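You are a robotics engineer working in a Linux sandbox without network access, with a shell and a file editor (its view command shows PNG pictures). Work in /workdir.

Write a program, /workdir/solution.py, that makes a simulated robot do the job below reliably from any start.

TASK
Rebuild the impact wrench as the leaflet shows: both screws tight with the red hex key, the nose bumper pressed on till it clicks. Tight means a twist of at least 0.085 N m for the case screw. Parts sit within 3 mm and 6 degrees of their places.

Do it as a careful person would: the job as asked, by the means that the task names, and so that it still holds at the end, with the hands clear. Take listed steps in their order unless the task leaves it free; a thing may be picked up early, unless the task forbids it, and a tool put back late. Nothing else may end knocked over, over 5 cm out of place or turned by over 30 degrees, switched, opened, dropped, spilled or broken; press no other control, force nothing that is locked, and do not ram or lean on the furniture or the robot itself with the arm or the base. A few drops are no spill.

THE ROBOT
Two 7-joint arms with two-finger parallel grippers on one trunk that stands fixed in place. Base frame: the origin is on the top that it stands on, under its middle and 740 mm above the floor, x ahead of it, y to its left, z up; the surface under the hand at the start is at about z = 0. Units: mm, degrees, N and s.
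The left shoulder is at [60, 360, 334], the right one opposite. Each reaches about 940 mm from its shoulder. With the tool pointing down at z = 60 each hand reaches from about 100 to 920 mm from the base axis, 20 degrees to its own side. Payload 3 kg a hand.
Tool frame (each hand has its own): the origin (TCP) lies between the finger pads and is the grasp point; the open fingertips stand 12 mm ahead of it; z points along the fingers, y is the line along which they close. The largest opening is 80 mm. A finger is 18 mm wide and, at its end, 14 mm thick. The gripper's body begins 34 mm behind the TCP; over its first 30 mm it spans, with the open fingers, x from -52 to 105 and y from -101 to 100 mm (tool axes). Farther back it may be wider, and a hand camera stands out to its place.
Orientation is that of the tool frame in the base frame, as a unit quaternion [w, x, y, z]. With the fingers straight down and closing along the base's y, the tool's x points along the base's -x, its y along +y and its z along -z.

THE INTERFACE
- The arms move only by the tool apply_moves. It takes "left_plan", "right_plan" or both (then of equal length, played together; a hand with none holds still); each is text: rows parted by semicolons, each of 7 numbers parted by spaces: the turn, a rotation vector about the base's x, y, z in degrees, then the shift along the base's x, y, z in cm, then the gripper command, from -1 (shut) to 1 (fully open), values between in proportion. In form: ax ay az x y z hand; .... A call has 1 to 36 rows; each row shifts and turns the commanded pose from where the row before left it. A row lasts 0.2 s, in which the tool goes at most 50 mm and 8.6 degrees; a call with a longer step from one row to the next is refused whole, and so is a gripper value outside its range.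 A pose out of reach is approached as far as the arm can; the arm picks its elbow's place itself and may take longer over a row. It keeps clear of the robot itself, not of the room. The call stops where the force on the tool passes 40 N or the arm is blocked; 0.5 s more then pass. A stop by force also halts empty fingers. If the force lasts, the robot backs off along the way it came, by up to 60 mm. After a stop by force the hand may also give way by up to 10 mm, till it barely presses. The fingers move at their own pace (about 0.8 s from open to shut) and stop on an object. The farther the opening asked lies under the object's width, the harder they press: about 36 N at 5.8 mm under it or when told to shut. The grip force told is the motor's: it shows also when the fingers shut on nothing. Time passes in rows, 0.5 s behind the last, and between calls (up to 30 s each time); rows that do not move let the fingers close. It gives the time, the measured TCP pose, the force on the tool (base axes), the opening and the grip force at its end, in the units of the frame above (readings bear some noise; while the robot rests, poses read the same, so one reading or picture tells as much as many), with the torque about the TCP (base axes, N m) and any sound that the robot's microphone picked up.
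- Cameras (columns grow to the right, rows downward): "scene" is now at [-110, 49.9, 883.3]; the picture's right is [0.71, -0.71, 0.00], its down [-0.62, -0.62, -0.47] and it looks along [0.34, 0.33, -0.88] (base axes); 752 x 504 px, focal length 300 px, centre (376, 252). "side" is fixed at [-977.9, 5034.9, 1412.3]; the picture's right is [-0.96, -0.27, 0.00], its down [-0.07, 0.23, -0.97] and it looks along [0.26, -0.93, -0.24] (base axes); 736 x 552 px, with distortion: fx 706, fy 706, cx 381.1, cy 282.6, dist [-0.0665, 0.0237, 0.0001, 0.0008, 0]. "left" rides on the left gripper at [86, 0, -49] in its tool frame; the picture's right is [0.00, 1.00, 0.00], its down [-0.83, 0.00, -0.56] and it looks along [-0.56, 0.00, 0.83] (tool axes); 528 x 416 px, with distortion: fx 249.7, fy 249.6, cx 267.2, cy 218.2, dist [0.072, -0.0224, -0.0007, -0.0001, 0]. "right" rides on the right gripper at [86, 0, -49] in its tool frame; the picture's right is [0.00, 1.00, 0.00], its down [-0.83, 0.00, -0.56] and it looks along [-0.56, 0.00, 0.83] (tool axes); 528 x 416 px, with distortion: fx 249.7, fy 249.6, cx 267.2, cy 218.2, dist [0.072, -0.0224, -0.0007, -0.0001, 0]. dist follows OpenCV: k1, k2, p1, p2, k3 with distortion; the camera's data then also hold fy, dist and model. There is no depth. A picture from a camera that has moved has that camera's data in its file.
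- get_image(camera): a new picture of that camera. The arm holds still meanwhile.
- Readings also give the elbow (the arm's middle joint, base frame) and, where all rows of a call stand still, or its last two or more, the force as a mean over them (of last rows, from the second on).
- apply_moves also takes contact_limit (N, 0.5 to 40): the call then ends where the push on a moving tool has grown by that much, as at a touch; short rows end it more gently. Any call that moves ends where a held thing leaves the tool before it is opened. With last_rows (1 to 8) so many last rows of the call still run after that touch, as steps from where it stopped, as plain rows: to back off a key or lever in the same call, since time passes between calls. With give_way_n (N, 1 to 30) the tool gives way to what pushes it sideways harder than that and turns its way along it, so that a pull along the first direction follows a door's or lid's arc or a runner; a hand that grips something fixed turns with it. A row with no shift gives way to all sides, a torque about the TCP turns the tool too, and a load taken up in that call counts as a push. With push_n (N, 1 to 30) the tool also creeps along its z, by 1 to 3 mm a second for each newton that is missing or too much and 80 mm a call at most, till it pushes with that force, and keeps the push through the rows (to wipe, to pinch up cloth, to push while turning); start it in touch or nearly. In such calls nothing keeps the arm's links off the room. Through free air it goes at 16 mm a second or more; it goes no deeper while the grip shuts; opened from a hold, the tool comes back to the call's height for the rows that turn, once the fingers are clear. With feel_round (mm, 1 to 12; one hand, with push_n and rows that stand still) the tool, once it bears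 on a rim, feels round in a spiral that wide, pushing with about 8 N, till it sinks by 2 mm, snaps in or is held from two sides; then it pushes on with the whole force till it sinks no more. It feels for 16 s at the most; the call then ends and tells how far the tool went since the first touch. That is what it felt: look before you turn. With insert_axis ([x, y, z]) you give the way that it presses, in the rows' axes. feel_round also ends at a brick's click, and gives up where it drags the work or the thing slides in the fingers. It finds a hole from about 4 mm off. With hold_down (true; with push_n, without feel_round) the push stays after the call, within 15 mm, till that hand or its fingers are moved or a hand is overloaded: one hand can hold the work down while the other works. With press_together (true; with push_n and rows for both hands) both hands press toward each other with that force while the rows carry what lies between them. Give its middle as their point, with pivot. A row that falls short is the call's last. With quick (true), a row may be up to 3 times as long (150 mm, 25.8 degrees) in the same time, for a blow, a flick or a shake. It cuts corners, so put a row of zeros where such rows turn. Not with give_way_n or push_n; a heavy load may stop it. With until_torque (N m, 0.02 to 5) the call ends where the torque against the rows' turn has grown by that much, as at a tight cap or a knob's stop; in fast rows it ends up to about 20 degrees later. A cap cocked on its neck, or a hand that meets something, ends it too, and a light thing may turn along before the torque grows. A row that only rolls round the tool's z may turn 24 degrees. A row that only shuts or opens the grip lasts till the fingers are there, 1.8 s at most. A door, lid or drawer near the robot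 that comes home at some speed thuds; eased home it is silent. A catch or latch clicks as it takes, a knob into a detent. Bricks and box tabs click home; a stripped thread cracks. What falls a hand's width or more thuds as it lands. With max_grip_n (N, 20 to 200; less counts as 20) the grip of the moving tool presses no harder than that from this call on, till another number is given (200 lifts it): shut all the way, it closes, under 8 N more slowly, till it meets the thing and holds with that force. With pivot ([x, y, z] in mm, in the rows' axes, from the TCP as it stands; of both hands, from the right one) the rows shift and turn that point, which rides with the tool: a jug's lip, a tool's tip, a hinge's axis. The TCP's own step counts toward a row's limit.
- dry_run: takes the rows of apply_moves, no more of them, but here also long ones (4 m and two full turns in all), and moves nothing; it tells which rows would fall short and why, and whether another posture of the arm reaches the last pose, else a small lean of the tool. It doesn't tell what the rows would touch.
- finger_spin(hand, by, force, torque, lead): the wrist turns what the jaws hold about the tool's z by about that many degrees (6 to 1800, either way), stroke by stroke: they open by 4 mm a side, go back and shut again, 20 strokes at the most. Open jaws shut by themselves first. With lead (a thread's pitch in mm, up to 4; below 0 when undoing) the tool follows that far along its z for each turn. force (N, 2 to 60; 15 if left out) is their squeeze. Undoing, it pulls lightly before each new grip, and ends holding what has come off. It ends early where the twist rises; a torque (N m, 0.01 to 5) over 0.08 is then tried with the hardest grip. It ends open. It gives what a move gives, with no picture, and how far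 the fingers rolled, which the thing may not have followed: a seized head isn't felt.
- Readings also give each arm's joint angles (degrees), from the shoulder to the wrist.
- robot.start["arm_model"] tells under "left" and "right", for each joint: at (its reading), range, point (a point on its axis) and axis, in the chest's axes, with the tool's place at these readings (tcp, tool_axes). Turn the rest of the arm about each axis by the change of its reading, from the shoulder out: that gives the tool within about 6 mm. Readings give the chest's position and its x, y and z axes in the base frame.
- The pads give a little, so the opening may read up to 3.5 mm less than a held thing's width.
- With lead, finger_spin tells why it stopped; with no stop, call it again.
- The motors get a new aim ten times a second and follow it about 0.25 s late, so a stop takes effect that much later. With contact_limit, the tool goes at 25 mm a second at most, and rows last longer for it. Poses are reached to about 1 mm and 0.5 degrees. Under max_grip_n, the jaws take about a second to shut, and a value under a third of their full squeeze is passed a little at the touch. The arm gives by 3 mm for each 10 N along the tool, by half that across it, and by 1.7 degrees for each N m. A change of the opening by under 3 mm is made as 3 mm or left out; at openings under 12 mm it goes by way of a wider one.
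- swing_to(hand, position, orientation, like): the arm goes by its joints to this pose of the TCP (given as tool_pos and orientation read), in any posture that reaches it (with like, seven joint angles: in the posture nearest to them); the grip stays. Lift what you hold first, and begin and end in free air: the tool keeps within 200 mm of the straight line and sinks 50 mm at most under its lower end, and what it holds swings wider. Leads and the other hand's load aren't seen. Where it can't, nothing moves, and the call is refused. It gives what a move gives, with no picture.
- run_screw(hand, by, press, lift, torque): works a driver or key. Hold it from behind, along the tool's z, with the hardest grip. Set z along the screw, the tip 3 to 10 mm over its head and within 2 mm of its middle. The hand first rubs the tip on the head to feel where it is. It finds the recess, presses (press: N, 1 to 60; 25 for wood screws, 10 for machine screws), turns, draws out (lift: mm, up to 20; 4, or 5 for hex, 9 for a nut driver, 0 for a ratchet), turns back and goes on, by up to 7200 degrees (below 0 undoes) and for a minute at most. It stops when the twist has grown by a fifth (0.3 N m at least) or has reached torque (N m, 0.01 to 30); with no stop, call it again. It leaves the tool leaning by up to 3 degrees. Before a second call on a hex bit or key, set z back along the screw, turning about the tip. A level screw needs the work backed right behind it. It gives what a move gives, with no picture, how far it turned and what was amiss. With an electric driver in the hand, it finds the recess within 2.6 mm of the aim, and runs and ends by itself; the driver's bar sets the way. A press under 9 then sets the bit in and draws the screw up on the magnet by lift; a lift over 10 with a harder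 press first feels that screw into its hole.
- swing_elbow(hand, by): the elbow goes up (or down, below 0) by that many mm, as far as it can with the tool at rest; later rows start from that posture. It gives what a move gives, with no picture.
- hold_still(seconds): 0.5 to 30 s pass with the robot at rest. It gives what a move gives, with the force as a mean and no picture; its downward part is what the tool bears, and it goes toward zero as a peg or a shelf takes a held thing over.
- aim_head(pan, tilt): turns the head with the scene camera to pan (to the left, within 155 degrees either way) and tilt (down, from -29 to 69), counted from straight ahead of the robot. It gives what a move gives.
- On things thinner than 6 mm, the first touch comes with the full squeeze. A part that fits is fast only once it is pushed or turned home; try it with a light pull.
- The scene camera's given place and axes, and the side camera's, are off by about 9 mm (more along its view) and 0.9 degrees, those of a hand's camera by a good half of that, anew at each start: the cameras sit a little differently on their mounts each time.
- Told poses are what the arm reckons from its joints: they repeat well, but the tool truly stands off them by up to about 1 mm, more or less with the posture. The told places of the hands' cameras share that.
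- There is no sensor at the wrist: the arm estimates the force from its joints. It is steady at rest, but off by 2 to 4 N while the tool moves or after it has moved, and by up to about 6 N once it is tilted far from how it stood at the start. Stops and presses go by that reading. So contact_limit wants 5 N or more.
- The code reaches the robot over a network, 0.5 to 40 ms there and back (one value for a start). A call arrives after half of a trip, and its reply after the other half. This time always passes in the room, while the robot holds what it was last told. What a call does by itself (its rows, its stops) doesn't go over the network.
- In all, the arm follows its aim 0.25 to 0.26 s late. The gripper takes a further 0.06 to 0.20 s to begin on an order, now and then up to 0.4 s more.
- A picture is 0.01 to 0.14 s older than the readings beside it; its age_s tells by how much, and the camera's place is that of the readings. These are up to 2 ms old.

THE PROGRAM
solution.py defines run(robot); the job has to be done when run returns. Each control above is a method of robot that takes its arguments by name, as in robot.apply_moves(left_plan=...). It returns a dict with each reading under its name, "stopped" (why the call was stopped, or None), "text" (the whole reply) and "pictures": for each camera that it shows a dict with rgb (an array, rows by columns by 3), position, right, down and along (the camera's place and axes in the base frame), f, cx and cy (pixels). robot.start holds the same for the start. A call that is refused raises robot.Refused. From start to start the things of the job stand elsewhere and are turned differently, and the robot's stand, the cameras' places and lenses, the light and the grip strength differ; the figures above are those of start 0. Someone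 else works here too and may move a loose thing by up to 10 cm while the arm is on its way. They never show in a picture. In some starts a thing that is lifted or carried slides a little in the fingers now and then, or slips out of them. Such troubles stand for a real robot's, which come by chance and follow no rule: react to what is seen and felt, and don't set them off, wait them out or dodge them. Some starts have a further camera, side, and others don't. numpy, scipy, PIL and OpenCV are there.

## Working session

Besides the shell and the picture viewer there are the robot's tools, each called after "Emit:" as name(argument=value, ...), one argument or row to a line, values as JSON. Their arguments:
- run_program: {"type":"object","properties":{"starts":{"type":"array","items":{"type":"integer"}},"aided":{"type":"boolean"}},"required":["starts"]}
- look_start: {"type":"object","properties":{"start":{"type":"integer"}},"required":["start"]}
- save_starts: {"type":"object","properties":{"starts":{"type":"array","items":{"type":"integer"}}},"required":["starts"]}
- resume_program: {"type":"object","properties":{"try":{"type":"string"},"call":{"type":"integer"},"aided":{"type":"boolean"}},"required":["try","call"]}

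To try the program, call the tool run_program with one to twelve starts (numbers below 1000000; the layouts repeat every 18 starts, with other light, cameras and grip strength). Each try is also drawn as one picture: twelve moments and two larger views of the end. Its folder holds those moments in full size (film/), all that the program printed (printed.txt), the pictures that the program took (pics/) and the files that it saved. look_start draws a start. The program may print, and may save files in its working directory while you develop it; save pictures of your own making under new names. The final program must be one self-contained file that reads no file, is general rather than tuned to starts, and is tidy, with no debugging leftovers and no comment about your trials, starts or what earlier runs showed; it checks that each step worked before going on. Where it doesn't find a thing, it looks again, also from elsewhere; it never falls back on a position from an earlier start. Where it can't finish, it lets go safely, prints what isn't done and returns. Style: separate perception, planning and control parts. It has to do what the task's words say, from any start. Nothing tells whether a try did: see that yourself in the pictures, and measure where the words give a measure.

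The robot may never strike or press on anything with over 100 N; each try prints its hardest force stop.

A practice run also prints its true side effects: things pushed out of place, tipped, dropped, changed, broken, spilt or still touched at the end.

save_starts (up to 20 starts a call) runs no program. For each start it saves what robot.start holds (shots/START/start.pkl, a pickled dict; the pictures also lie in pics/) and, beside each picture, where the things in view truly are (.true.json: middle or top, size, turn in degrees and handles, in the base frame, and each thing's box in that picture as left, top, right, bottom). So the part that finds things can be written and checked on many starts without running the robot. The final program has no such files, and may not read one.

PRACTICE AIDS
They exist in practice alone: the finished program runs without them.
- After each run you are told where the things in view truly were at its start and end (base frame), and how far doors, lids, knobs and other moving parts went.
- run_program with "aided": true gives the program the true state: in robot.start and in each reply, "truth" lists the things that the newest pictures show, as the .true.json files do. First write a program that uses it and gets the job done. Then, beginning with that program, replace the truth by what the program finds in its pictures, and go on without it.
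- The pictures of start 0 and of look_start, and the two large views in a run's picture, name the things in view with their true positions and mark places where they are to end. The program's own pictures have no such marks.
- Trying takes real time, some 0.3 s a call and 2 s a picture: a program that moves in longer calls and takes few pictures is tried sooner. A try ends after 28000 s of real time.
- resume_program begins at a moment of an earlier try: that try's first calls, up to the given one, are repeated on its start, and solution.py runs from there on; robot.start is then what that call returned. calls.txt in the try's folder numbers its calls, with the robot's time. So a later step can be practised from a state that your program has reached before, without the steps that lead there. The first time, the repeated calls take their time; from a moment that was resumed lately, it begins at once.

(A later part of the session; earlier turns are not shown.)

View /workdir/m.png

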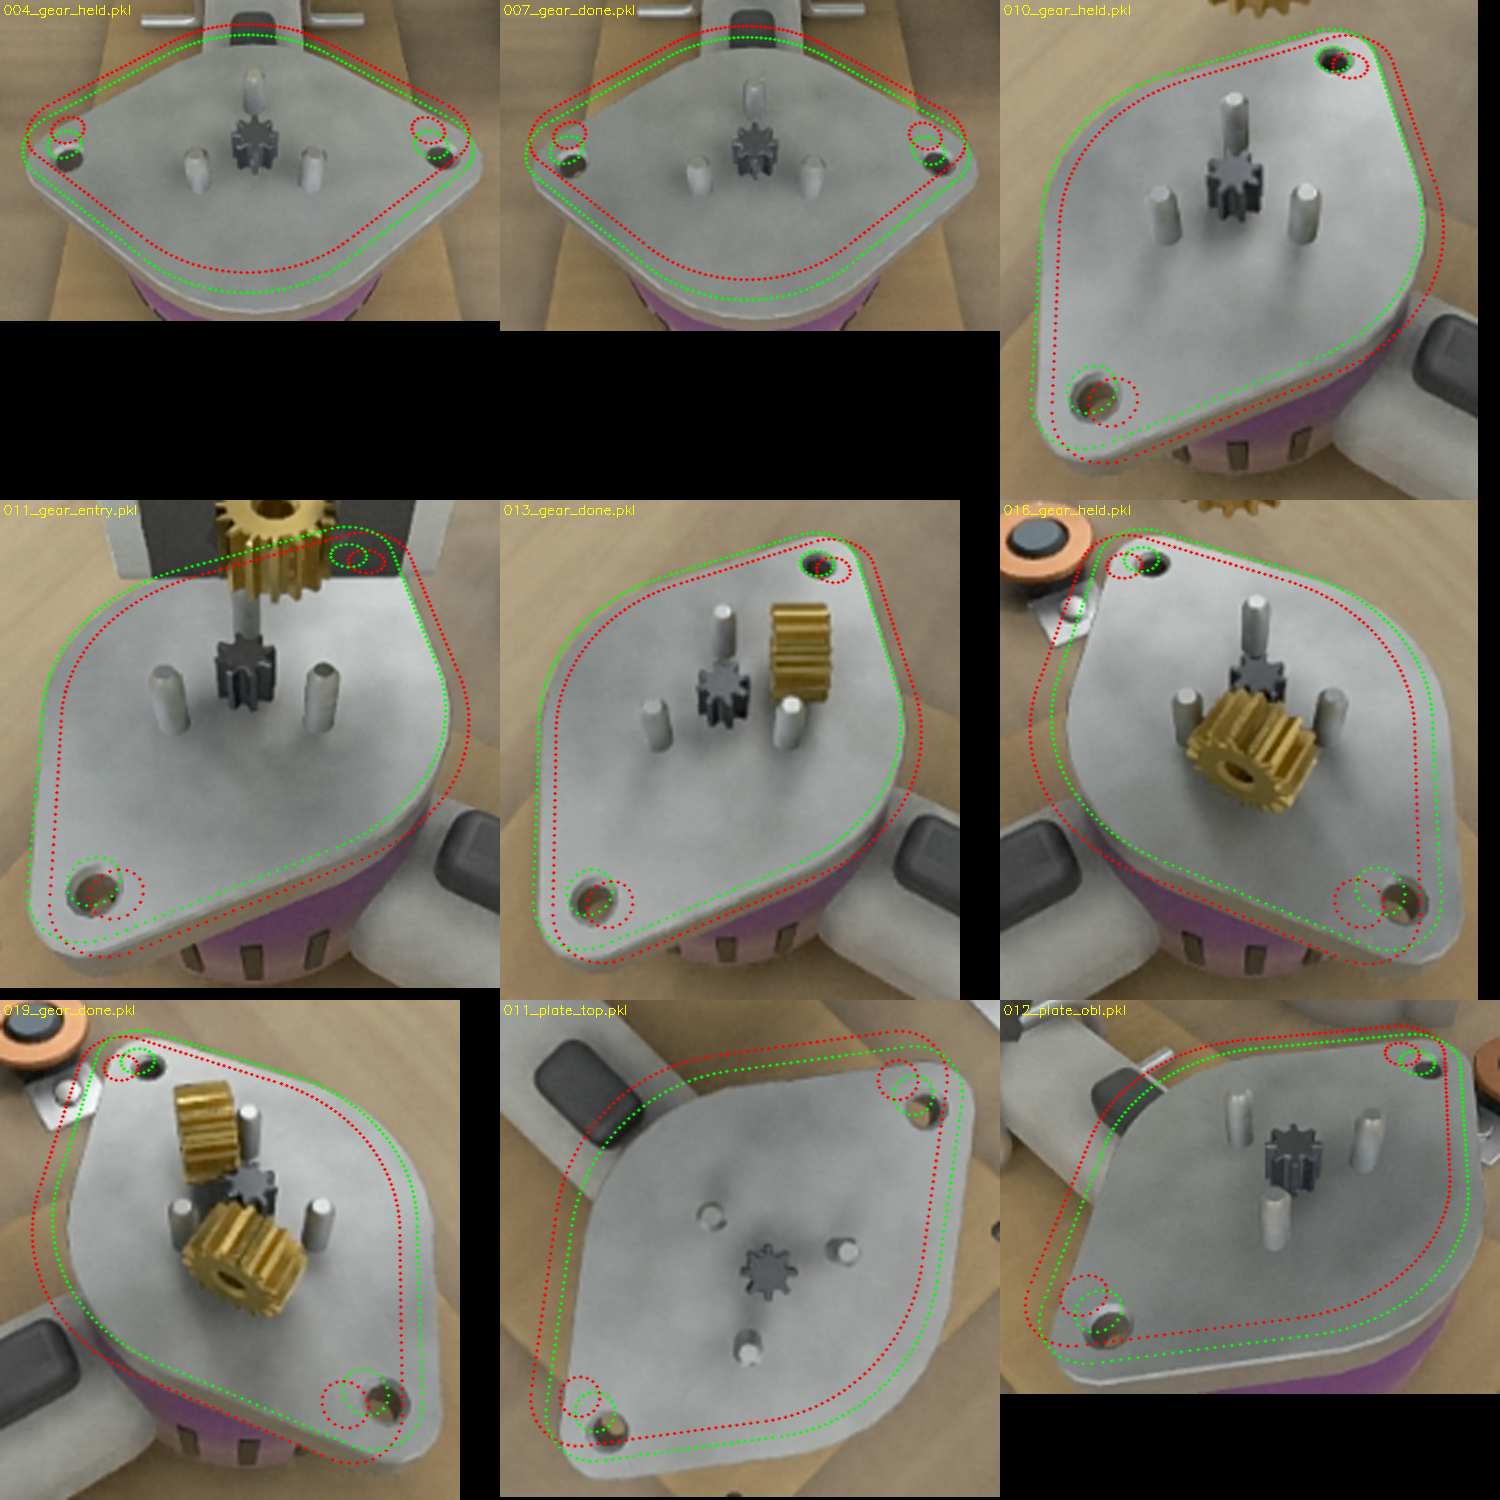

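```bash
cd /workdir && ls -la . src dev runs && cat src/a_head.py src/b_shapes.py src/c_vision.py
```

```text
.:
total 10120
drwxr-xr-x  8 agent agent    4096 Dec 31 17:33 .
drwxr-xr-x 22 root  root     4096 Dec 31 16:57 ..
drwxr-xr-x  2 agent agent    4096 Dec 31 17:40 dev
-rw-r--r--  1 agent agent 2205120 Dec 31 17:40 m.png
-rw-r--r--  1 agent agent 3080097 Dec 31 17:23 m0.png
-rw-r--r--  1 agent agent 3830403 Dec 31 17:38 m1.png
-rw-r--r--  1 agent agent 1179606 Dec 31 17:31 m2.png
drwxr-xr-x  2 agent agent    4096 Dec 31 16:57 pics
drwxr-xr-x  8 agent agent    4096 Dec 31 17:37 runs
drwxr-xr-x 20 agent agent    4096 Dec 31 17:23 shots
-rw-r--r--  1 agent agent   26142 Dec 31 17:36 solution.py
drwxr-xr-x  2 agent agent    4096 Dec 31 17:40 src
drwxr-xr-x  3 agent agent    4096 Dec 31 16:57 start0

dev:
total 68
drwxr-xr-x 2 agent agent 4096 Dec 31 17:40 .
drwxr-xr-x 8 agent agent 4096 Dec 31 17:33 ..
-rw-r--r-- 1 agent agent 1107 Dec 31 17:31 crop.py
-rw-r--r-- 1 agent agent  820 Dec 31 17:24 e1.py
-rw-r--r-- 1 agent agent 1422 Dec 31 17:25 e2.py
-rw-r--r-- 1 agent agent 1527 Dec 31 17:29 e3.py
-rw-r--r-- 1 agent agent 1247 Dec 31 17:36 e4.py
-rw-r--r-- 1 agent agent 1239 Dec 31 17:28 kin0.py
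-rw-r--r-- 1 agent agent 1735 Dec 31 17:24 lib0.py
-rw-r--r-- 1 agent agent  721 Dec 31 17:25 mont.py
-rw-r--r-- 1 agent agent  502 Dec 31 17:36 t3.py
-rw-r--r-- 1 agent agent 1044 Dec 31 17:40 t4.py
-rw-r--r-- 1 agent agent 1255 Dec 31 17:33 t_kin.py
-rw-r--r-- 1 agent agent 1366 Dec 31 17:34 t_kin2.py
-rw-r--r-- 1 agent agent 1624 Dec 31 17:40 vis.py
-rw-r--r-- 1 agent agent 5593 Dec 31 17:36 x_aided.py

runs:
total 32
drwxr-xr-x 8 agent agent 4096 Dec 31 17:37 .
drwxr-xr-x 8 agent agent 4096 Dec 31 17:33 ..
drwxr-xr-x 4 agent agent 4096 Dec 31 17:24 002_start2
drwxr-xr-x 3 agent agent 4096 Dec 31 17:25 003_start2
drwxr-xr-x 4 agent agent 4096 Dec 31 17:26 004_start2
drwxr-xr-x 4 agent agent 4096 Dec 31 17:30 005_start2
drwxr-xr-x 4 agent agent 4096 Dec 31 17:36 006_start2
drwxr-xr-x 4 agent agent 4096 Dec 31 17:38 007_start2

src:
total 48
drwxr-xr-x 2 agent agent  4096 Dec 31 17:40 .
drwxr-xr-x 8 agent agent  4096 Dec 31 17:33 ..
-rw-r--r-- 1 agent agent  2260 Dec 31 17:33 a_head.py
-rw-r--r-- 1 agent agent  4622 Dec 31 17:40 b_shapes.py
-rw-r--r-- 1 agent agent  6753 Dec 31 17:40 c_vision.py
-rw-r--r-- 1 agent agent 13509 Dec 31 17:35 d_plan.py
-rw-r--r-- 1 agent agent  3533 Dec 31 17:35 e_ctrl.py
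"""Rebuild the impact wrench on its jig, following the steps of the leaflet.

Lengths are mm, angles degrees and poses 4 x 4 matrices in the base frame.
The file has five parts: geometry, shapes, perception, planning and control.
"""
from dataclasses import dataclass, field

import cv2
import numpy as np
from scipy import ndimage
from scipy.spatial.transform import Rotation


class Trouble(Exception):
    """A step did not work out."""


# =============================================================================
# Geometry
# =============================================================================

def pose(xyz=(0, 0, 0), turn=(0, 0, 0)):
    """The pose at xyz, turned by a rotation vector."""
    matrix = np.eye(4)
    matrix[:3, :3] = cv2.Rodrigues(np.radians(np.array(turn, float)))[0]
    matrix[:3, 3] = xyz
    return matrix


def standing(xyz, yaw=0.0):
    """The pose of an upright thing."""
    return pose(xyz, (0, 0, yaw))


def pointing_down(xyz, yaw=0.0):
    """The pose of a tool that points down, its camera looking toward the bearing yaw."""
    return standing(xyz, yaw) @ pose(turn=(0, 180, 0))


def shifted(matrix, by):
    return pose(by) @ matrix


def raised(matrix, by):
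    return shifted(matrix, (0, 0, by))


def inverse(matrix):
    return np.linalg.inv(matrix)


def moved(matrix, points):
    return np.asarray(points, float) @ matrix[:3, :3].T + matrix[:3, 3]


def turn_between(start, end):
    """The rotation vector, about the base axes, that takes one pose to another."""
    return Rotation.from_matrix(end[:3, :3] @ start[:3, :3].T).as_rotvec(degrees=True)


def yaw_of(matrix):
    """The turn about the vertical, for upright things and for tools that point down."""
    return float(np.degrees(np.arctan2(-matrix[0, 1], matrix[1, 1])))


def tilt_of(matrix):
    return float(np.degrees(np.arccos(np.clip(matrix[2, 2], -1, 1))))


def wrapped(angle, period=360.0):
    return (angle + period / 2) % period - period / 2


def length(vector):
    return np.linalg.norm(vector, axis=-1)


def apart(a, b):
    """The level distance between two poses."""
    return float(length(a[:2, 3] - b[:2, 3]))


def heading(angle):
    return np.array([np.cos(np.radians(angle)), np.sin(np.radians(angle)), 0.0])


# =============================================================================
# Shapes
# =============================================================================

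SKIN = 0.3


@dataclass
class Tube:
    """An upright cylinder, solid or bored."""
    radius: float
    low: float
    high: float
    bore: float = 0.0
    at: tuple = (0.0, 0.0)

    def blocks(self, points, rays):
        """Whether each ray, from its point to the eye, runs through this solid."""
        with np.errstate(divide="ignore", invalid="ignore"):
            ends = (np.array([[self.low + SKIN], [self.high - SKIN]]) - points[:, 2]) / rays[:, 2]
        first, last = np.clip(ends.min(0), 0, 1), np.clip(ends.max(0), 0, 1)
        start, run = points[:, :2] - self.at, rays[:, :2]
        closest = np.clip(-(start * run).sum(1) / np.maximum((run * run).sum(1), 1e-9), first, last)
        near, far_a, far_b = (length(start + run * t[:, None]) for t in (closest, first, last))
        return (last > first) & (near < self.radius - SKIN) & (np.maximum(far_a, far_b) > self.bore + SKIN * (self.bore > 0))

    def corners(self):
        ring = circle(self.radius, 0, self.at, count=20)[0]
        return np.r_[ring + (0, 0, self.low), ring + (0, 0, self.high)]


@dataclass
class Prism:
    """An upright convex prism; its outline runs counterclockwise."""
    outline: np.ndarray
    low: float
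    high: float

    def blocks(self, points, rays):
        sides = np.roll(self.outline, -1, 0) - self.outline
        normals = np.c_[sides[:, 1], -sides[:, 0], np.zeros(len(sides))] / length(sides)[:, None]
        limits = np.r_[(normals[:, :2] * self.outline).sum(1), self.high, -self.low] - SKIN
        normals = np.r_[normals, [[0, 0, 1], [0, 0, -1]]]
        rate = rays @ normals.T
        rate[np.abs(rate) < 1e-9] = 1e-9
        cross = (limits - points @ normals.T) / rate
        return np.where(rate < 0, cross, 0).max(1) < np.where(rate > 0, cross, 1).min(1)

    def corners(self):
        return np.concatenate([np.c_[self.outline, np.full(len(self.outline), z)] for z in (self.low, self.high)])


def rectangle(half_x, half_y, at=(0, 0)):
    return np.array([(1, -1), (1, 1), (-1, 1), (-1, -1)]) * (half_x, half_y) + np.array(at, float)


def circle(radius, z, at=(0, 0), arc=(0, 360), count=None):
    """Points and tangents along a level circle."""
    count = count or int(np.clip(np.radians(arc[1] - arc[0]) * radius / 1.2, 6, 90))
    angles = np.radians(arc[0] + (np.arange(count) + 0.5) / count * (arc[1] - arc[0]))
    c, s, o = np.cos(angles), np.sin(angles), np.zeros(count)
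    return np.c_[at[0] + radius * c, at[1] + radius * s, o + z], np.c_[-s, c, o]


def line(start, end, count=None):
    """Points and tangents along a straight edge, short of its ends."""
    start, run = np.array(start, float), np.subtract(end, start)
    count = count or int(np.clip(length(run) / 1.3, 2, 40))
    shares = (np.arange(count) + 0.8) / (count + 0.6)
    return start + shares[:, None] * run, np.tile(run / length(run), (count, 1))


def border(outline, z):
    return [line((*a, z), (*b, z)) for a, b in zip(outline, np.roll(outline, -1, 0))]


def uprights(outline, low, high):
    return [line((*corner, low), (*corner, high)) for corner in outline]


class Shape:
    """Solids that hide things, the edges that show in a picture, and the tubes whose flanks show."""

    def __init__(self, solids, edges, flanks=()):
        self.solids, self.curves, self.flanks = list(solids), list(edges), list(flanks)
        self.corners = np.concatenate([solid.corners() for solid in self.solids])

    def hides(self, points, eye):
        hidden = np.zeros(len(points), bool)
        for solid in self.solids:
            hidden |= solid.blocks(points, eye - points)
        return hidden

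    def edges(self, eye):
        """The points and tangents of the edges that can be seen from the eye, and which edge each is on."""
        curves = list(self.curves)
        for tube in self.flanks:
            toward = eye[:2] - tube.at
            spread = np.degrees(np.arccos(min(1.0, tube.radius / max(length(toward), 1e-6))))
            for side in (spread, -spread):
                foot = tube.at + tube.radius * heading(np.degrees(np.arctan2(toward[1], toward[0])) + side)[:2]
                curves.append(line((*foot, tube.low), (*foot, tube.high)))
        points, tangents = (np.concatenate(column) for column in zip(*curves))
        owners = np.repeat(np.arange(len(curves)), [len(curve[0]) for curve in curves])
        seen = ~self.hides(points, eye)
        return points[seen], tangents[seen], owners[seen]


# =============================================================================
# Perception
# =============================================================================

class View:
    """One picture, with its lens and the told place of its camera."""

    def __init__(self, picture, tool=None, gap=None):
        self.rgb = np.asarray(picture["rgb"], np.float32)
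        axes = np.array([picture["right"], picture["down"], picture["along"]], float).T
        self.told = pose(picture["position"], Rotation.from_matrix(axes).as_rotvec(degrees=True))
        self.camera = self.told
        self.focal = np.array([picture["f"], picture.get("fy", picture["f"])], float)
        self.centre = np.array([picture["cx"], picture["cy"]], float)
        self.dist = np.array(picture.get("dist", np.zeros(5)), float)
        self.tool, self.gap = tool, gap
        self.size = np.array(self.rgb.shape[1::-1])
        slopes = [ndimage.gaussian_filter(self.rgb, (0.8, 0.8, 0), order=order) for order in ((0, 1, 0), (1, 0, 0))]
        self.slopes = np.concatenate(slopes, 2)

    def pixels(self, points):
        """Where points, given in the camera's frame, show in the picture."""
        depth = np.maximum(points[..., 2], 1.0)
        x, y = points[..., 0] / depth, points[..., 1] / depth
        k1, k2, p1, p2, k3 = self.dist
        r2 = np.minimum(x * x + y * y, 2.5)
        swell = 1 + r2 * (k1 + r2 * (k2 + r2 * k3))
        bent = [x * swell + 2 * p1 * x * y + p2 * (r2 + 2 * x * x), y * swell + p1 * (r2 + 2 * y * y) + 2 * p2 * x * y]
        return np.stack(bent, -1) * self.focal + self.centre

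    def project(self, points):
        return self.pixels(moved(inverse(self.camera), points))

    def inside(self, pixels, margin=4):
        return np.all((pixels >= margin) & (pixels < self.size - margin), -1)

    def on_level(self, pixels, z):
        """The points at height z that show at these pixels."""
        lens = np.array([[self.focal[0], 0, self.centre[0]], [0, self.focal[1], self.centre[1]], [0, 0, 1]])
        flat = cv2.undistortPoints(np.array(pixels, float).reshape(-1, 1, 2), lens, self.dist)[:, 0]
        rays = np.c_[flat, np.ones(len(flat))] @ self.camera[:3, :3].T
        eye = self.camera[:3, 3]
        return eye + rays * ((z - eye[2]) / np.minimum(rays[:, 2], -1e-3))[:, None]

    def contrast(self, pixels, normals):
        """How fast the colour changes across edges at these pixels."""
        slopes = sample(self.slopes, pixels)
        return length(slopes[..., :3] * normals[..., :1] + slopes[..., 3:] * normals[..., 1:])


def sample(image, pixels):
    """The picture's values at pixels that need not be whole."""
    x = np.clip(pixels[..., 0], 0, image.shape[1] - 1.001)
    y = np.clip(pixels[..., 1], 0, image.shape[0] - 1.001)
    i, j = y.astype(int), x.astype(int)
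    u, v = (x - j).astype(np.float32), (y - i).astype(np.float32)
    if image.ndim == 3:
        u, v = u[..., None], v[..., None]
    return (image[i, j] * (1 - u) + image[i, j + 1] * u) * (1 - v) + (image[i + 1, j] * (1 - u) + image[i + 1, j + 1] * u) * v


@dataclass
class Sighting:
    """A shape in a view. place(values) is its pose in the camera's frame; screens may hide it."""
    view: View
    shape: Shape
    place: object
    screens: list = field(default_factory=list)

    def edges(self, values):
        """The visible edge points in the shape's frame, with their pixels, normals and edges."""
        place = self.place(values)
        points, tangents, owners = self.shape.edges(inverse(place)[:3, 3])
        ahead = moved(place, points)
        pixels = self.view.pixels(ahead)
        run = self.view.pixels(moved(place, points + 0.1 * tangents)) - pixels
        keep = self.view.inside(pixels) & (ahead[:, 2] > 20)
        keep &= length(run) > 0.03 * self.view.focal[0] / np.maximum(ahead[:, 2], 20)
        for screen, where in self.screens:
            into = inverse(where) @ self.view.camera
            keep &= ~screen.hides(moved(into, ahead), into[:3, 3])
        normals = run[keep, ::-1] * (1, -1) / length(run[keep])[:, None]
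        return points[keep], pixels[keep], normals, owners[keep]


def nearest_edges(view, pixels, normals, reach):
    """For each pixel, how far along its normal the picture has an edge, and a weight for that edge."""
    steps = np.arange(-reach - 1, reach + 1.01, 0.5)
    across = pixels[:, None] + steps[:, None] * normals[:, None]
    aside = normals[:, None, ::-1] * (0.7, -0.7)
    strength = (view.contrast(across + aside, normals[:, None]) + view.contrast(across - aside, normals[:, None])) / 2
    left, middle, right = strength[:, :-2], strength[:, 1:-1], strength[:, 2:]
    merit = np.where((middle >= left) & (middle > right), middle, 0) * np.exp(-(steps[1:-1] / reach) ** 2)
    rows, best = np.arange(len(pixels)), merit.argmax(1)
    a, b, c = left[rows, best], middle[rows, best], right[rows, best]
    offsets = steps[1:-1][best] + 0.25 * (a - c) / np.minimum(a - 2 * b + c, -1e-6)
    found = merit[rows, best] > 0
    return np.where(found, offsets, 0), found * b * b / (b * b + 25)


@dataclass
class Fit:
    values: np.ndarray
    spread: np.ndarray
    match: float
    count: int


def fit_edges(sightings, start, sigmas, reaches=(4, 3, 2, 1.5, 1.5), prior=None):
    """Adjust the values till the shapes' edges lie on the pictures' edges, within sigmas of the prior."""
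    values = np.array(start, float)
    prior = values.copy() if prior is None else np.array(prior, float)
    stiffness = np.diag(1 / np.square(np.array(sigmas, float)))
    for reach in reaches:
        rows, offsets, weights = [], [], []
        for sighting in sightings:
            points, pixels, normals, _ = sighting.edges(values)
            nudged = [sighting.view.pixels(moved(sighting.place(values + 0.01 * unit), points))
                      for unit in np.eye(len(values))]
            rows.append((((np.array(nudged) - pixels) * normals).sum(-1) / 0.01).T)
            offset, weight = nearest_edges(sighting.view, pixels, normals, reach)
            offsets.append(offset)
            weights.append(weight)
        rows, offsets, weights = np.concatenate(rows), np.concatenate(offsets), np.concatenate(weights)
        step = np.zeros(len(values))
        for _ in range(4):
            trust = weights / (1 + ((offsets - rows @ step) / (0.35 * reach)) ** 2) / 2.0
            normal = rows.T @ (rows * trust[:, None]) + stiffness
            step = np.linalg.solve(normal, rows.T @ (trust * offsets) + stiffness @ (prior - values))
        values += step
    agree = weights * np.exp(-((offsets - rows @ step) / 1.0) ** 2)
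    return Fit(values, np.sqrt(np.diag(np.linalg.inv(normal))), float(agree.mean()) if len(agree) else 0.0, len(agree))
```

```bash
cd /workdir && cat src/d_plan.py src/e_ctrl.py dev/x_aided.py dev/e4.py
```

```text
# =============================================================================
# Planning
# =============================================================================

def joint_turns(axis, angles):
    """Rotation matrices about y or z, one for each angle."""
    c, s = np.cos(np.radians(angles)), np.sin(np.radians(angles))
    o, i = np.zeros_like(c), np.ones_like(c)
    rows = [c, o, s, o, i, o, -s, o, c] if axis == "y" else [c, -s, o, s, c, o, o, o, i]
    return np.stack(rows, -1).reshape(np.shape(angles) + (3, 3))


class Kinematics:
    """One arm. With all joints at zero it points straight up, its axes along z and y in turn."""

    AXES = "zyzyzyz"

    def __init__(self, model, chest):
        frame, points, signs = np.eye(4), [], []
        for point, axis, reading, name in zip(model["point"], model["axis"], model["at"], self.AXES):
            points.append(moved(frame, point))
            signs.append(np.sign((frame[:3, :3] @ axis)["xyz".index(name)]))
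            undo = pose(point, -reading * np.array(axis) / length(axis)) @ pose(-np.array(point))
            frame = frame @ undo
        self.signs = np.array(signs)
        self.range = np.array(model["range"], float)
        self.shoulder = points[0] + chest
        flat = np.array([1, 0, 1])
        self.upper = (points[3] - points[0]) * flat
        self.fore = (points[5] - points[3]) * flat
        self.wrist = (moved(frame, model["tcp"]) - points[5]) * flat

    def links(self, joints):
        """Orientations and origins of the seven links, for many postures. The last is the tool."""
        angles = np.atleast_2d(joints) * self.signs
        turn, place, links = np.eye(3), np.tile(self.shoulder, (len(angles), 1)), []
        for index, axis in enumerate(self.AXES):
            offset = {3: self.upper, 4: self.fore, 6: self.wrist}.get(index)
            if offset is not None:
                place = place + turn @ offset
            turn = turn @ joint_turns(axis, angles[:, index])
            links.append((turn, place))
        return links

    def tool(self, joints):
        turn, place = self.links(joints)[6]
        matrix = pose(place[0])
        matrix[:3, :3] = turn[0]
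        return matrix

    def margin(self, joints):
        """How far the nearest joint is from its end."""
        return np.minimum(joints - self.range[:, 0], self.range[:, 1] - joints).min(-1)

    def postures(self, tool, step=3.0):
        """The postures that reach a pose, sampled along the range of the last joint."""
        q7 = np.arange(self.range[6, 0] + 1, self.range[6, 1], step) * self.signs[6]
        hand = tool[:3, :3] @ joint_turns("z", -q7)
        back = np.einsum("nji,nj->ni", hand, self.shoulder - (tool[:3, 3] - hand @ self.wrist))
        upper, fore = length(self.upper), length(self.fore)
        straight = np.arctan2(self.upper[0], self.upper[2]) - np.arctan2(self.fore[0], self.fore[2])
        found = []
        with np.errstate(invalid="ignore", divide="ignore"):
            bend = np.arccos((length(back) ** 2 - upper ** 2 - fore ** 2) / (2 * upper * fore))
            q4 = np.degrees(straight + bend)
            seen = -joint_turns("y", -q4) @ self.upper - self.fore
            spread = np.arccos(seen[:, 2] / np.hypot(back[:, 0], back[:, 2]))
            for side in (1, -1):
                q6 = np.degrees(side * spread - np.arctan2(back[:, 0], back[:, 2]))
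                level = np.einsum("nij,nj->ni", joint_turns("y", q6), back)
                q5 = np.degrees(np.arctan2(0, seen[:, 0]) - np.arctan2(level[:, 1], level[:, 0]))
                lower = joint_turns("y", q4) @ joint_turns("z", q5) @ joint_turns("y", q6)
                arm = hand @ lower.transpose(0, 2, 1)
                for lean in (1, -1):
                    q1 = np.degrees(np.arctan2(lean * arm[:, 1, 2], lean * arm[:, 0, 2]))
                    q2 = lean * np.degrees(np.arccos(arm[:, 2, 2]))
                    q3 = np.degrees(np.arctan2(lean * arm[:, 2, 1], -lean * arm[:, 2, 0]))
                    found.append(np.stack([q1, q2, q3, q4, wrapped(q5), wrapped(q6), q7], -1) * self.signs)
            found = np.concatenate(found)
            return found[self.margin(found) > 1]

    def follow(self, joints, tool):
        """The posture that the arm slides into on a straight way to a pose, or None."""
        joints = np.array(joints, float)
        for _ in range(150):
            links = self.links(joints)
            now = self.tool(joints)
            error = np.r_[tool[:3, 3] - now[:3, 3], 200 * np.radians(turn_between(now, tool))]
            if length(error) < 0.3:
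                return joints
            axes = np.array([turn[0][:, "xyz".index(name)] for (turn, _), name in zip(links, self.AXES)])
            axes *= self.signs[:, None]
            arms = now[:3, 3] - np.array([place[0] for _, place in links])
            jacobian = np.r_[np.cross(axes, arms).T, 200 * axes.T]
            error *= min(1, 20 / length(error))
            joints += np.degrees(jacobian.T @ np.linalg.solve(jacobian @ jacobian.T + 25 * np.eye(6), error))
            if self.margin(joints) < 0.5:
                return None
        return None


def along(start, end, radius, count):
    return [(*point, radius) for point in np.linspace(start, end, count)]


# Spheres (x, y, z, radius) that cover the links, in the links' own frames.
LINK_SPHERES = {
    0: along((0, 0, -270), (0, 0, -60), 65, 5) + along((0, -70, 0), (0, 70, 0), 62, 3),
    2: along((0, 0, 110), (0, 0, 240), 62, 3) + along((82, -55, 316), (82, 55, 316), 58, 3),
    4: along((0, 0, -290), (0, 0, -190), 58, 3) + along((0, -5, 0), (0, 80, 0), 50, 3)
       + along((0, 70, -140), (0, 85, -70), 35, 2),
    5: along((-88, 0, -35), (-88, 0, 60), 48, 3),
    6: along((0, -80, -85), (0, 80, -85), 27, 7) + along((0, -82, -55), (0, 82, -55), 25, 7)
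       + along((-33, 0, -62), (88, 0, -55), 22, 5) + along((0, -65, -120), (0, 65, -120), 26, 2)
       + along((0, -40, -12), (0, 40, -12), 24, 3),
}
FINGERTIP = 12.0
PALM = 34.0


def box_points(low, high, step=7.0):
    """Points on the faces of a box."""
    ticks = [np.linspace(a, b, int(np.ceil((b - a) / step)) + 1) for a, b in zip(low, high)]
    grid = np.stack(np.meshgrid(*ticks), -1).reshape(-1, 3)
    return grid[(np.isclose(grid, low) | np.isclose(grid, high)).any(1)]


def finger_boxes(gap):
    """Boxes (low corner, high corner) round the fingers, in the tool frame."""
    half = gap / 2
    one = [((-9, half, -8), (9, half + 14, FINGERTIP)), ((-10.5, half, -PALM), (10.5, half + 26, -8))]
    return one + [((a[0], -b[1], a[2]), (b[0], -a[1], b[2])) for a, b in one]


HAND_BODY = np.concatenate([box_points((-24, -102, -62), (24, 102, -PALM), 10),
                            box_points((-53, -20, -62), (-24, 20, -42), 10),
                            box_points((64, -18, -62), (106, 18, -PALM), 10)])


def hand_points(gap):
    return np.concatenate([HAND_BODY] + [box_points(*box) for box in finger_boxes(gap)])


class Room:
    """What stands on the bench, as upright columns with rounded corners."""

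    def __init__(self, columns):
        self.columns = np.array(columns, float).reshape(-1, 7)

    def distance(self, points):
        """From each point to the nearest column."""
        flat = points.reshape(-1, 3)
        nearest = np.full(len(flat), 200.0)
        low, high = flat.min(0), flat.max(0)
        for x, y, yaw, half_x, half_y, radius, top in self.columns:
            reach = np.hypot(half_x, half_y) + radius + 100
            if top + 100 < low[2] or np.any(low[:2] > (x + reach, y + reach)) or np.any(high[:2] < (x - reach, y - reach)):
                continue
            c, s, _ = heading(yaw)
            dx, dy, over = flat[:, 0] - x, flat[:, 1] - y, flat[:, 2] - top
            u, v = np.abs(c * dx + s * dy) - half_x, np.abs(c * dy - s * dx) - half_y
            aside = np.hypot(np.maximum(u, 0), np.maximum(v, 0)) + np.minimum(np.maximum(u, v), 0) - radius
            gap = np.hypot(np.maximum(aside, 0), np.maximum(over, 0)) + np.minimum(np.maximum(aside, over), 0)
            nearest = np.minimum(nearest, gap)
        return nearest.reshape(points.shape[:-1])


class ArmPlanner:
    """Chooses postures and ways for one arm that keep clear of the room and of the robot."""

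    MAST = np.array(along((0, 0, 40), (-110, 0, 880), 50, 22) + [(10, 0, 20, 55)])

    def __init__(self, kinematics):
        self.kinematics = kinematics
        x, y, _ = kinematics.shoulder
        self.foot = np.array(along((x - 90, y, 40), (x - 10, y, 20), 85, 3))
        self.random = np.random.default_rng(0)

    def spheres(self, joints, load=()):
        """Centres, radii and links of the spheres that cover the arm and its load."""
        links = self.kinematics.links(joints)
        centres, radii, owners = [], [], []
        for index, spheres in LINK_SPHERES.items():
            spheres = np.array(spheres + (list(load) if index == 6 else []), float)
            if index < 6:
                spheres[:, 1] *= self.kinematics.signs[0]
            turn, place = links[index]
            centres.append(np.einsum("nij,kj->nki", turn, spheres[:, :3]) + place[:, None])
            radii.append(spheres[:, 3])
            owners.append(np.full(len(spheres), index))
        return np.concatenate(centres, 1), np.concatenate(radii), np.concatenate(owners)

    def body(self, joints):
        """The whole arm as spheres, for the other arm to avoid."""
        centres, radii, _ = self.spheres(joints)
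        return np.r_[np.c_[centres[0], radii], self.foot]

    def clearance(self, joints, room, other, load=(), with_hand=True):
        """The smallest gap round the arm in each posture. The robot guards itself, so its gaps count for more."""
        centres, radii, owners = self.spheres(joints, load)
        moving = (owners > 0) & (with_hand | (owners < 6))
        to_room = np.minimum(room.distance(centres[:, moving]), centres[:, moving, 2]) - radii[moving]
        outer, inner = owners >= 5, owners == 0
        own = length(centres[:, outer, None] - centres[:, None, inner]) - radii[outer, None] - radii[inner]
        fixed = np.r_[self.MAST, other, self.foot]
        others = length(centres[:, owners > 0, None] - fixed[:, :3]) - radii[owners > 0, None] - fixed[:, 3]
        return np.minimum(to_room.min(1), np.minimum(own.min((1, 2)), others.min((1, 2))) + 15)

    def awkwardness(self, joints):
        """Zero for an arm that lies in one upright plane with its joints far from their ends."""
        joints = np.atleast_2d(joints)
        swivel = np.abs(joints[:, 2]) + np.abs(joints[:, 4])
        stretched = np.maximum(0, 60 - joints[:, 3])
        return 0.15 * swivel + 1.5 * np.maximum(0, 12 - self.kinematics.margin(joints)) + 0.6 * stretched

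    def posture_for(self, tools, room, other):
        """The cost and the posture from which the arm best slides through these poses in turn, or None."""
        options = self.kinematics.postures(tools[0])
        if not len(options):
            return None
        options = options[np.argsort(self.awkwardness(options))[:60]]
        options = options[self.clearance(options, room, other, with_hand=False) > 12]
        best = None
        for start in options[np.unique(np.geomspace(1, len(options), 6).astype(int)) - 1] if len(options) else []:
            if best and self.awkwardness(start)[0] > best[0]:
                break
            way = [start]
            for tool in tools[1:]:
                way.append(self.kinematics.follow(way[-1], tool))
                if way[-1] is None:
                    break
            else:
                gap = self.clearance(np.array(way), room, other, with_hand=False).min()
                cost = self.awkwardness(np.array(way)).max() + max(0, 40 - gap)
                if gap > 12 and (best is None or cost < best[0]):
                    best = (cost, start)
        return best

    def way(self, start, end, room, other, load=()):
        """Postures to go through, joint by joint in straight lines, from one posture to another."""
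        ends = self.clearance(np.array([start, end]), room, other, load)

        def free(*stops):
            steps = np.concatenate([np.linspace(a, b, int(np.abs(b - a).max() / 2.5) + 2)
                                    for a, b in zip(stops, stops[1:])])
            needed = np.full(len(steps), 25.0)
            for posture, gap in zip((start, end), ends):
                needed = np.minimum(needed, gap - 3 + 0.4 * np.abs(steps - posture).max(1))
            return np.all(self.clearance(steps, room, other, load) > needed)

        if free(start, end):
            return [end]
        lifted = [[self.kinematics.follow(posture, raised(self.kinematics.tool(posture), by)) for by in (50, 110, 180)]
                  for posture in (start, end)]
        for first, second in zip(*lifted):
            stops = [stop for stop in (first, second) if stop is not None]
            if free(start, *stops, end):
                return stops + [end]
        low, high = self.kinematics.range.T + np.array([[8], [-8]])
        for attempt in range(400):
            shares = (0.5,) if attempt % 2 else (0.25, 0.75)
            stops = [np.clip(start + share * (end - start) + self.random.normal(0, 8 + attempt / 8, 7), low, high)
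                     for share in shares]
            if self.clearance(np.array(stops), room, other, load).min() > 25 and free(start, *stops, end):
                return stops + [end]
        return None


# =============================================================================
# Control
# =============================================================================

class Link:
    """The robot, with its newest readings."""

    def __init__(self, robot):
        self.robot = robot
        self.readings = dict(robot.start)

    def call(self, name, **arguments):
        reply = getattr(self.robot, name)(**arguments)
        self.readings.update(reply)
        return reply


class Hand:
    """The moves of one arm and its gripper."""

    def __init__(self, link, side):
        self.link, self.side = link, side
        self.kinematics = Kinematics(link.readings["arm_model"][side], link.readings["chest position"])
        self.planner = ArmPlanner(self.kinematics)
        self.opening = self.gap

    def reading(self, name):
        return np.array(self.link.readings[f"{self.side}_{name}"], float)

    @property
    def pose(self):
        w, x, y, z = self.reading("orientation")
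        return pose(self.reading("tool_pos"), Rotation.from_quat([x, y, z, w]).as_rotvec(degrees=True))

    @property
    def joints(self):
        return self.reading("joint angles")

    @property
    def gap(self):
        return float(self.reading("finger_gap"))

    @property
    def force(self):
        return self.reading("contact_force")

    def plan(self, rows):
        """The argument that plays rows of (turn, shift) with the present grip."""
        grip = np.clip(self.opening / 40 - 1, -1, 1)
        text = "; ".join(" ".join(f"{value:.4f}" for value in (*row[:3], *row[3:] / 10, grip)) for row in rows)
        return {f"{self.side}_plan": text}

    def play(self, rows, **options):
        rows = np.array(rows, float).reshape(-1, 6)
        for first in range(0, len(rows), 36):
            reply = self.link.call("apply_moves", **self.plan(rows[first:first + 36]), **options)
            if reply["stopped"]:
                break
        return reply

    def rows_through(self, targets, step):
        rows, start = [], self.pose
        for target in targets:
            way = np.r_[turn_between(start, target), target[:3, 3] - start[:3, 3]]
            count = int(max(1, np.ceil(length(way[:3]) / 8), np.ceil(length(way[3:]) / step)))
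            rows += [way / count] * count
            start = target
        return rows

    def glide(self, *targets, step=20.0, **options):
        """Move in straight lines through poses, step mm a row."""
        return self.play(self.rows_through(targets, step), **options)

    def settle(self, target):
        """Move to a pose nearby and take out what error is left."""
        for _ in range(3):
            if length(self.pose[:3, 3] - target[:3, 3]) < 0.35 and length(turn_between(self.pose, target)) < 0.25:
                break
            self.glide(target)

    def can_glide(self, *targets):
        reply = self.link.call("dry_run", **self.plan(self.rows_through(targets, 40)[:36]))
        return "would fall short" not in reply["text"]

    def swing(self, joints, tool=None):
        tool = self.kinematics.tool(joints) if tool is None else tool
        x, y, z, w = Rotation.from_matrix(tool[:3, :3]).as_quat()
        return self.link.call("swing_to", hand=self.side, position=tool[:3, 3].tolist(),
                              orientation=[float(v) for v in (w, x, y, z)], like=[float(q) for q in joints])

    def set_fingers(self, opening, **options):
        self.opening = opening
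        return self.play(np.zeros((2, 6)), **options)

import pickle,time
np.set_printoptions(precision=1,suppress=True,linewidth=150)
def short(r,h):
    keep=[l for l in r['text'].split('\n') if not l.startswith(('chest','head','right' if h=='left' else 'left')) and 'elbow' not in l and 'joints allow' not in l]
    return ' | '.join(keep).replace(h+'_','')
class X:
    def __init__(s,robot):
        s.link=Link(robot); s.H={h:Hand(s.link,h) for h in ('left','right')}; s.n=0
        s.T=robot.start['truth']; s.stack=72
        w=s.find('thrust washer')[0]['centre']; s.y0=round((w[1]+125)/50)*50 if w[2]<20 else None
    def things(s):
        new=s.link.readings['truth']; names={t['name'] for t in new}; out=[]
        for n in names|{t['name'] for t in s.T}:
            a=[t for t in new if t['name']==n]; b=[t for t in s.T if t['name']==n]
            while a and b and len(b)>0 and len(a)<len([t for t in s.T if t['name']==n]):
                far=max(b,key=lambda t:min(length(np.array(t['centre'])-u['centre']) for u in a)); a.append(far); b.remove(far)
            out+=a or b
        s.T=out; return out
    def find(s,n): return [t for t in s.things() if t['name']==n]
    def other(s,h): o=s.H['left' if h.side=='right' else 'right']; return o.planner.body(o.joints)
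    def room(s,skip=None):
        y=s.y0; c=[(370,y,0,125,60,0,14),(290,y,0,0,15,35,s.stack),(390,y,0,80,25,0,60),(465,y,0,15,35,0,70),(225,y-247,0,18,90,0,46)]
        for t in s.things():
            if t['name']=='leaflet':
                for k in range(8):
                    p=np.array(t['centre'])+heading(t['yaw']+90)*(k*17/2)
                    c.append((p[0],p[1],t['yaw'],210,96.5-k*17/2,0,33.2*(k+1)))
            elif skip is None or length(np.array(t['centre'][:2])-skip[:2])>3:
                a,b=t['size'][:2]; r=min(a,b)/2
                c.append((*t['centre'][:2],t['yaw'],a/2-r,b/2-r,r,t['foot_top_z'][1]))
        return Room(c)
    def travel(s,h,q,tool=None,load=()):
        way=h.planner.way(h.joints,q,s.room(),s.other(h),load)
        assert way is not None
        for i,w in enumerate(way):
            t=s.link.readings['time']; q0=h.joints
            r=h.swing(w,tool if i==len(way)-1 else None)
            assert not r['stopped'], r['stopped']
            print('  swing',np.abs(w-q0).max().round(),'t',round(r['time']-t,1),'dq',h.joints-w,'dp',h.pose[:3,3]-h.kinematics.tool(w)[:3,3],r['stopped'] or '', short(r,h.side) if s.n==0 else '')
    def park(s,h): s.travel(h,np.array([0,0,-60,110,0,70,-60.]))
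    def pic(s,h,name):
        side=h if isinstance(h,str) else h.side
        r=s.link.call('get_image',camera=side); s.n+=1
        d={k:v for k,v in s.link.readings.items() if k!='pictures'}; d['pic']=r['pictures'][side]; d['cam']=side
        pickle.dump(d,open('%03d_%s.pkl'%(s.n,name),'wb'))
    def best(s,sides,xyz,yaws,ups,gap,skip):
        res=[]; room=s.room(skip)
        for side in sides:
            h=s.H[side]
            for yaw in yaws:
                T=pointing_down(xyz,yaw)
                c=room.distance(moved(T,hand_points(gap))).min()
                if c<2: continue
                r=h.planner.posture_for([raised(T,u) for u in ups]+[T],room,s.other(h))
                if r: res.append((r[0]+2*max(0,20-c),side,yaw,r[1],c))
        res.sort(key=lambda r:r[0]); print('  best',res[0]); return res[0]
    def pick(s,t,gz,width,yaws=range(0,360,30),sides=('left','right'),up=70,grip=None,pre=14):
        p=np.array([*t['centre'][:2],gz]); print('PICK',t['name'],p)
        _,side,yaw,q,_=s.best(sides,p,yaws,[up],width+pre,p); h=s.H[side]
        o=s.H['left' if side=='right' else 'right']
        if abs(o.pose[1,3])<700: s.park(o)
        T=pointing_down(p,yaw); s.travel(h,q,raised(T,up)); h.opening=80; h.glide(raised(T,up)); s.pic(h,t['name'].split()[-1]+'_hover')
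        t2=s.near(t['name'],p)
        if length(np.array(t2['centre'][:2])-p[:2])>2: print('MOVED',t2); return s.pick(t2,gz,width,[y+t2['yaw']-t['yaw'] for y in yaws],sides,up,grip,pre)
        h.opening=min(80,width+pre); h.set_fingers(h.opening)
        r=h.glide(raised(T,8),T); print('  down',h.pose[:3,3]-p,turn_between(T,h.pose),h.joints); t2=s.near(t['name'],p)
        if length(np.array(t2['centre'][:2])-p[:2])>2: print('MOVED LATE',t2); h.glide(raised(T,up)); return s.pick(t2,gz,width,[y+t2['yaw']-t['yaw'] for y in yaws],sides,up,grip,pre)
        h.settle(T); print('  settled',h.pose[:3,3]-p,turn_between(T,h.pose))
        r=h.set_fingers(0,**({'max_grip_n':grip} if grip else {})); print('  shut',short(r,side)); s.pic(h,t['name'].split()[-1]+'_grasp')
        r=h.glide(raised(T,up)); print('  up',short(r,side))
        s.d=yaw_of(T)-t['yaw']; return h,T
    def near(s,name,p): return min(s.find(name),key=lambda t:length(np.array(t['centre'])-p))
    def put(s,h,name,xy,gz,entry,seat,yaws,width,load=(),pre=8):
        p=np.array([*xy,72+seat+gz]); up=max(entry-seat+25,s.stack-72-seat+25); print('PUT',name,p)
        _,side,yaw,q,_=s.best([h.side],p+[0,0,up],yaws,[1],width+pre,p)
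        T=pointing_down(p,yaw); s.travel(h,q,raised(T,up),load); h.settle(raised(T,up)); s.pic(h,name.split()[-1]+'_held')
        print('  truth',s.near(name,p),h.pose[:3,3])
        h.glide(raised(T,entry-seat+3)); h.settle(raised(T,entry-seat+3)); s.pic(h,name.split()[-1]+'_entry')
        r=h.glide(raised(T,-4),step=1.5,contact_limit=6); print('  in',h.pose[:3,3]-p,short(r,side)); s.pic(h,name.split()[-1]+'_in')
        print('  truth',s.near(name,p))
        h.set_fingers(width+pre); h.glide(raised(T,up+15)); h.set_fingers(80); s.pic(h,name.split()[-1]+'_done')
        print('  truth',s.near(name,p))
def run(robot):
    x=X(robot); y=x.y0; C=np.array([290,y,0.])
    for h in x.H.values(): x.park(h)
    x.pic('scene','scene')
    for a,t in zip((0,120,240),x.find('planet gear')):
        h,T=x.pick(t,13.5,17)
        x.put(h,'planet gear',(C+14*heading(a))[:2],13.5,12,0,[a,a+180],17)
    x.stack=85
    h,T=x.pick(x.find('ring gear spindle')[0],48,14); x.put(h,'ring gear spindle',C[:2],48,12,0,range(0,360,30),14,[(0,0,35,30)]); x.stack=140
    h,T=x.pick(x.find('spring seat')[0],17,21); x.put(h,'spring seat',C[:2],17,68,15,range(0,360,30),21)
    h,T=x.pick(x.find('hammer spring')[0],20,33); x.put(h,'hammer spring',C[:2],20,68,18,range(0,360,30),33)
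    t=x.find('striking hammer')[0]
    h,T=x.pick(t,15,52,[t['yaw'],t['yaw']+180]); x.put(h,'striking hammer',C[:2],15,68,40,[90,270],52)
    t=x.find('square drive anvil')[0]
    h,T=x.pick(t,48,13,[t['yaw']+k for k in (0,90,180,270)]); d=x.d; x.put(h,'square drive anvil',C[:2],48,68,60,[90+d,270+d],13,[(0,0,35,25)]); x.stack=182
    h,T=x.pick(x.find('thrust washer')[0],23,36); x.put(h,'thrust washer',C[:2],11,109,66,range(0,360,30),36)
    t=x.find('hammer case')[0]
    h,T=x.pick(t,80,62,[t['yaw'],t['yaw']+180]); x.put(h,'hammer case',C[:2],80,109,0,[90,270],62,[(0,0,45,50)])
```

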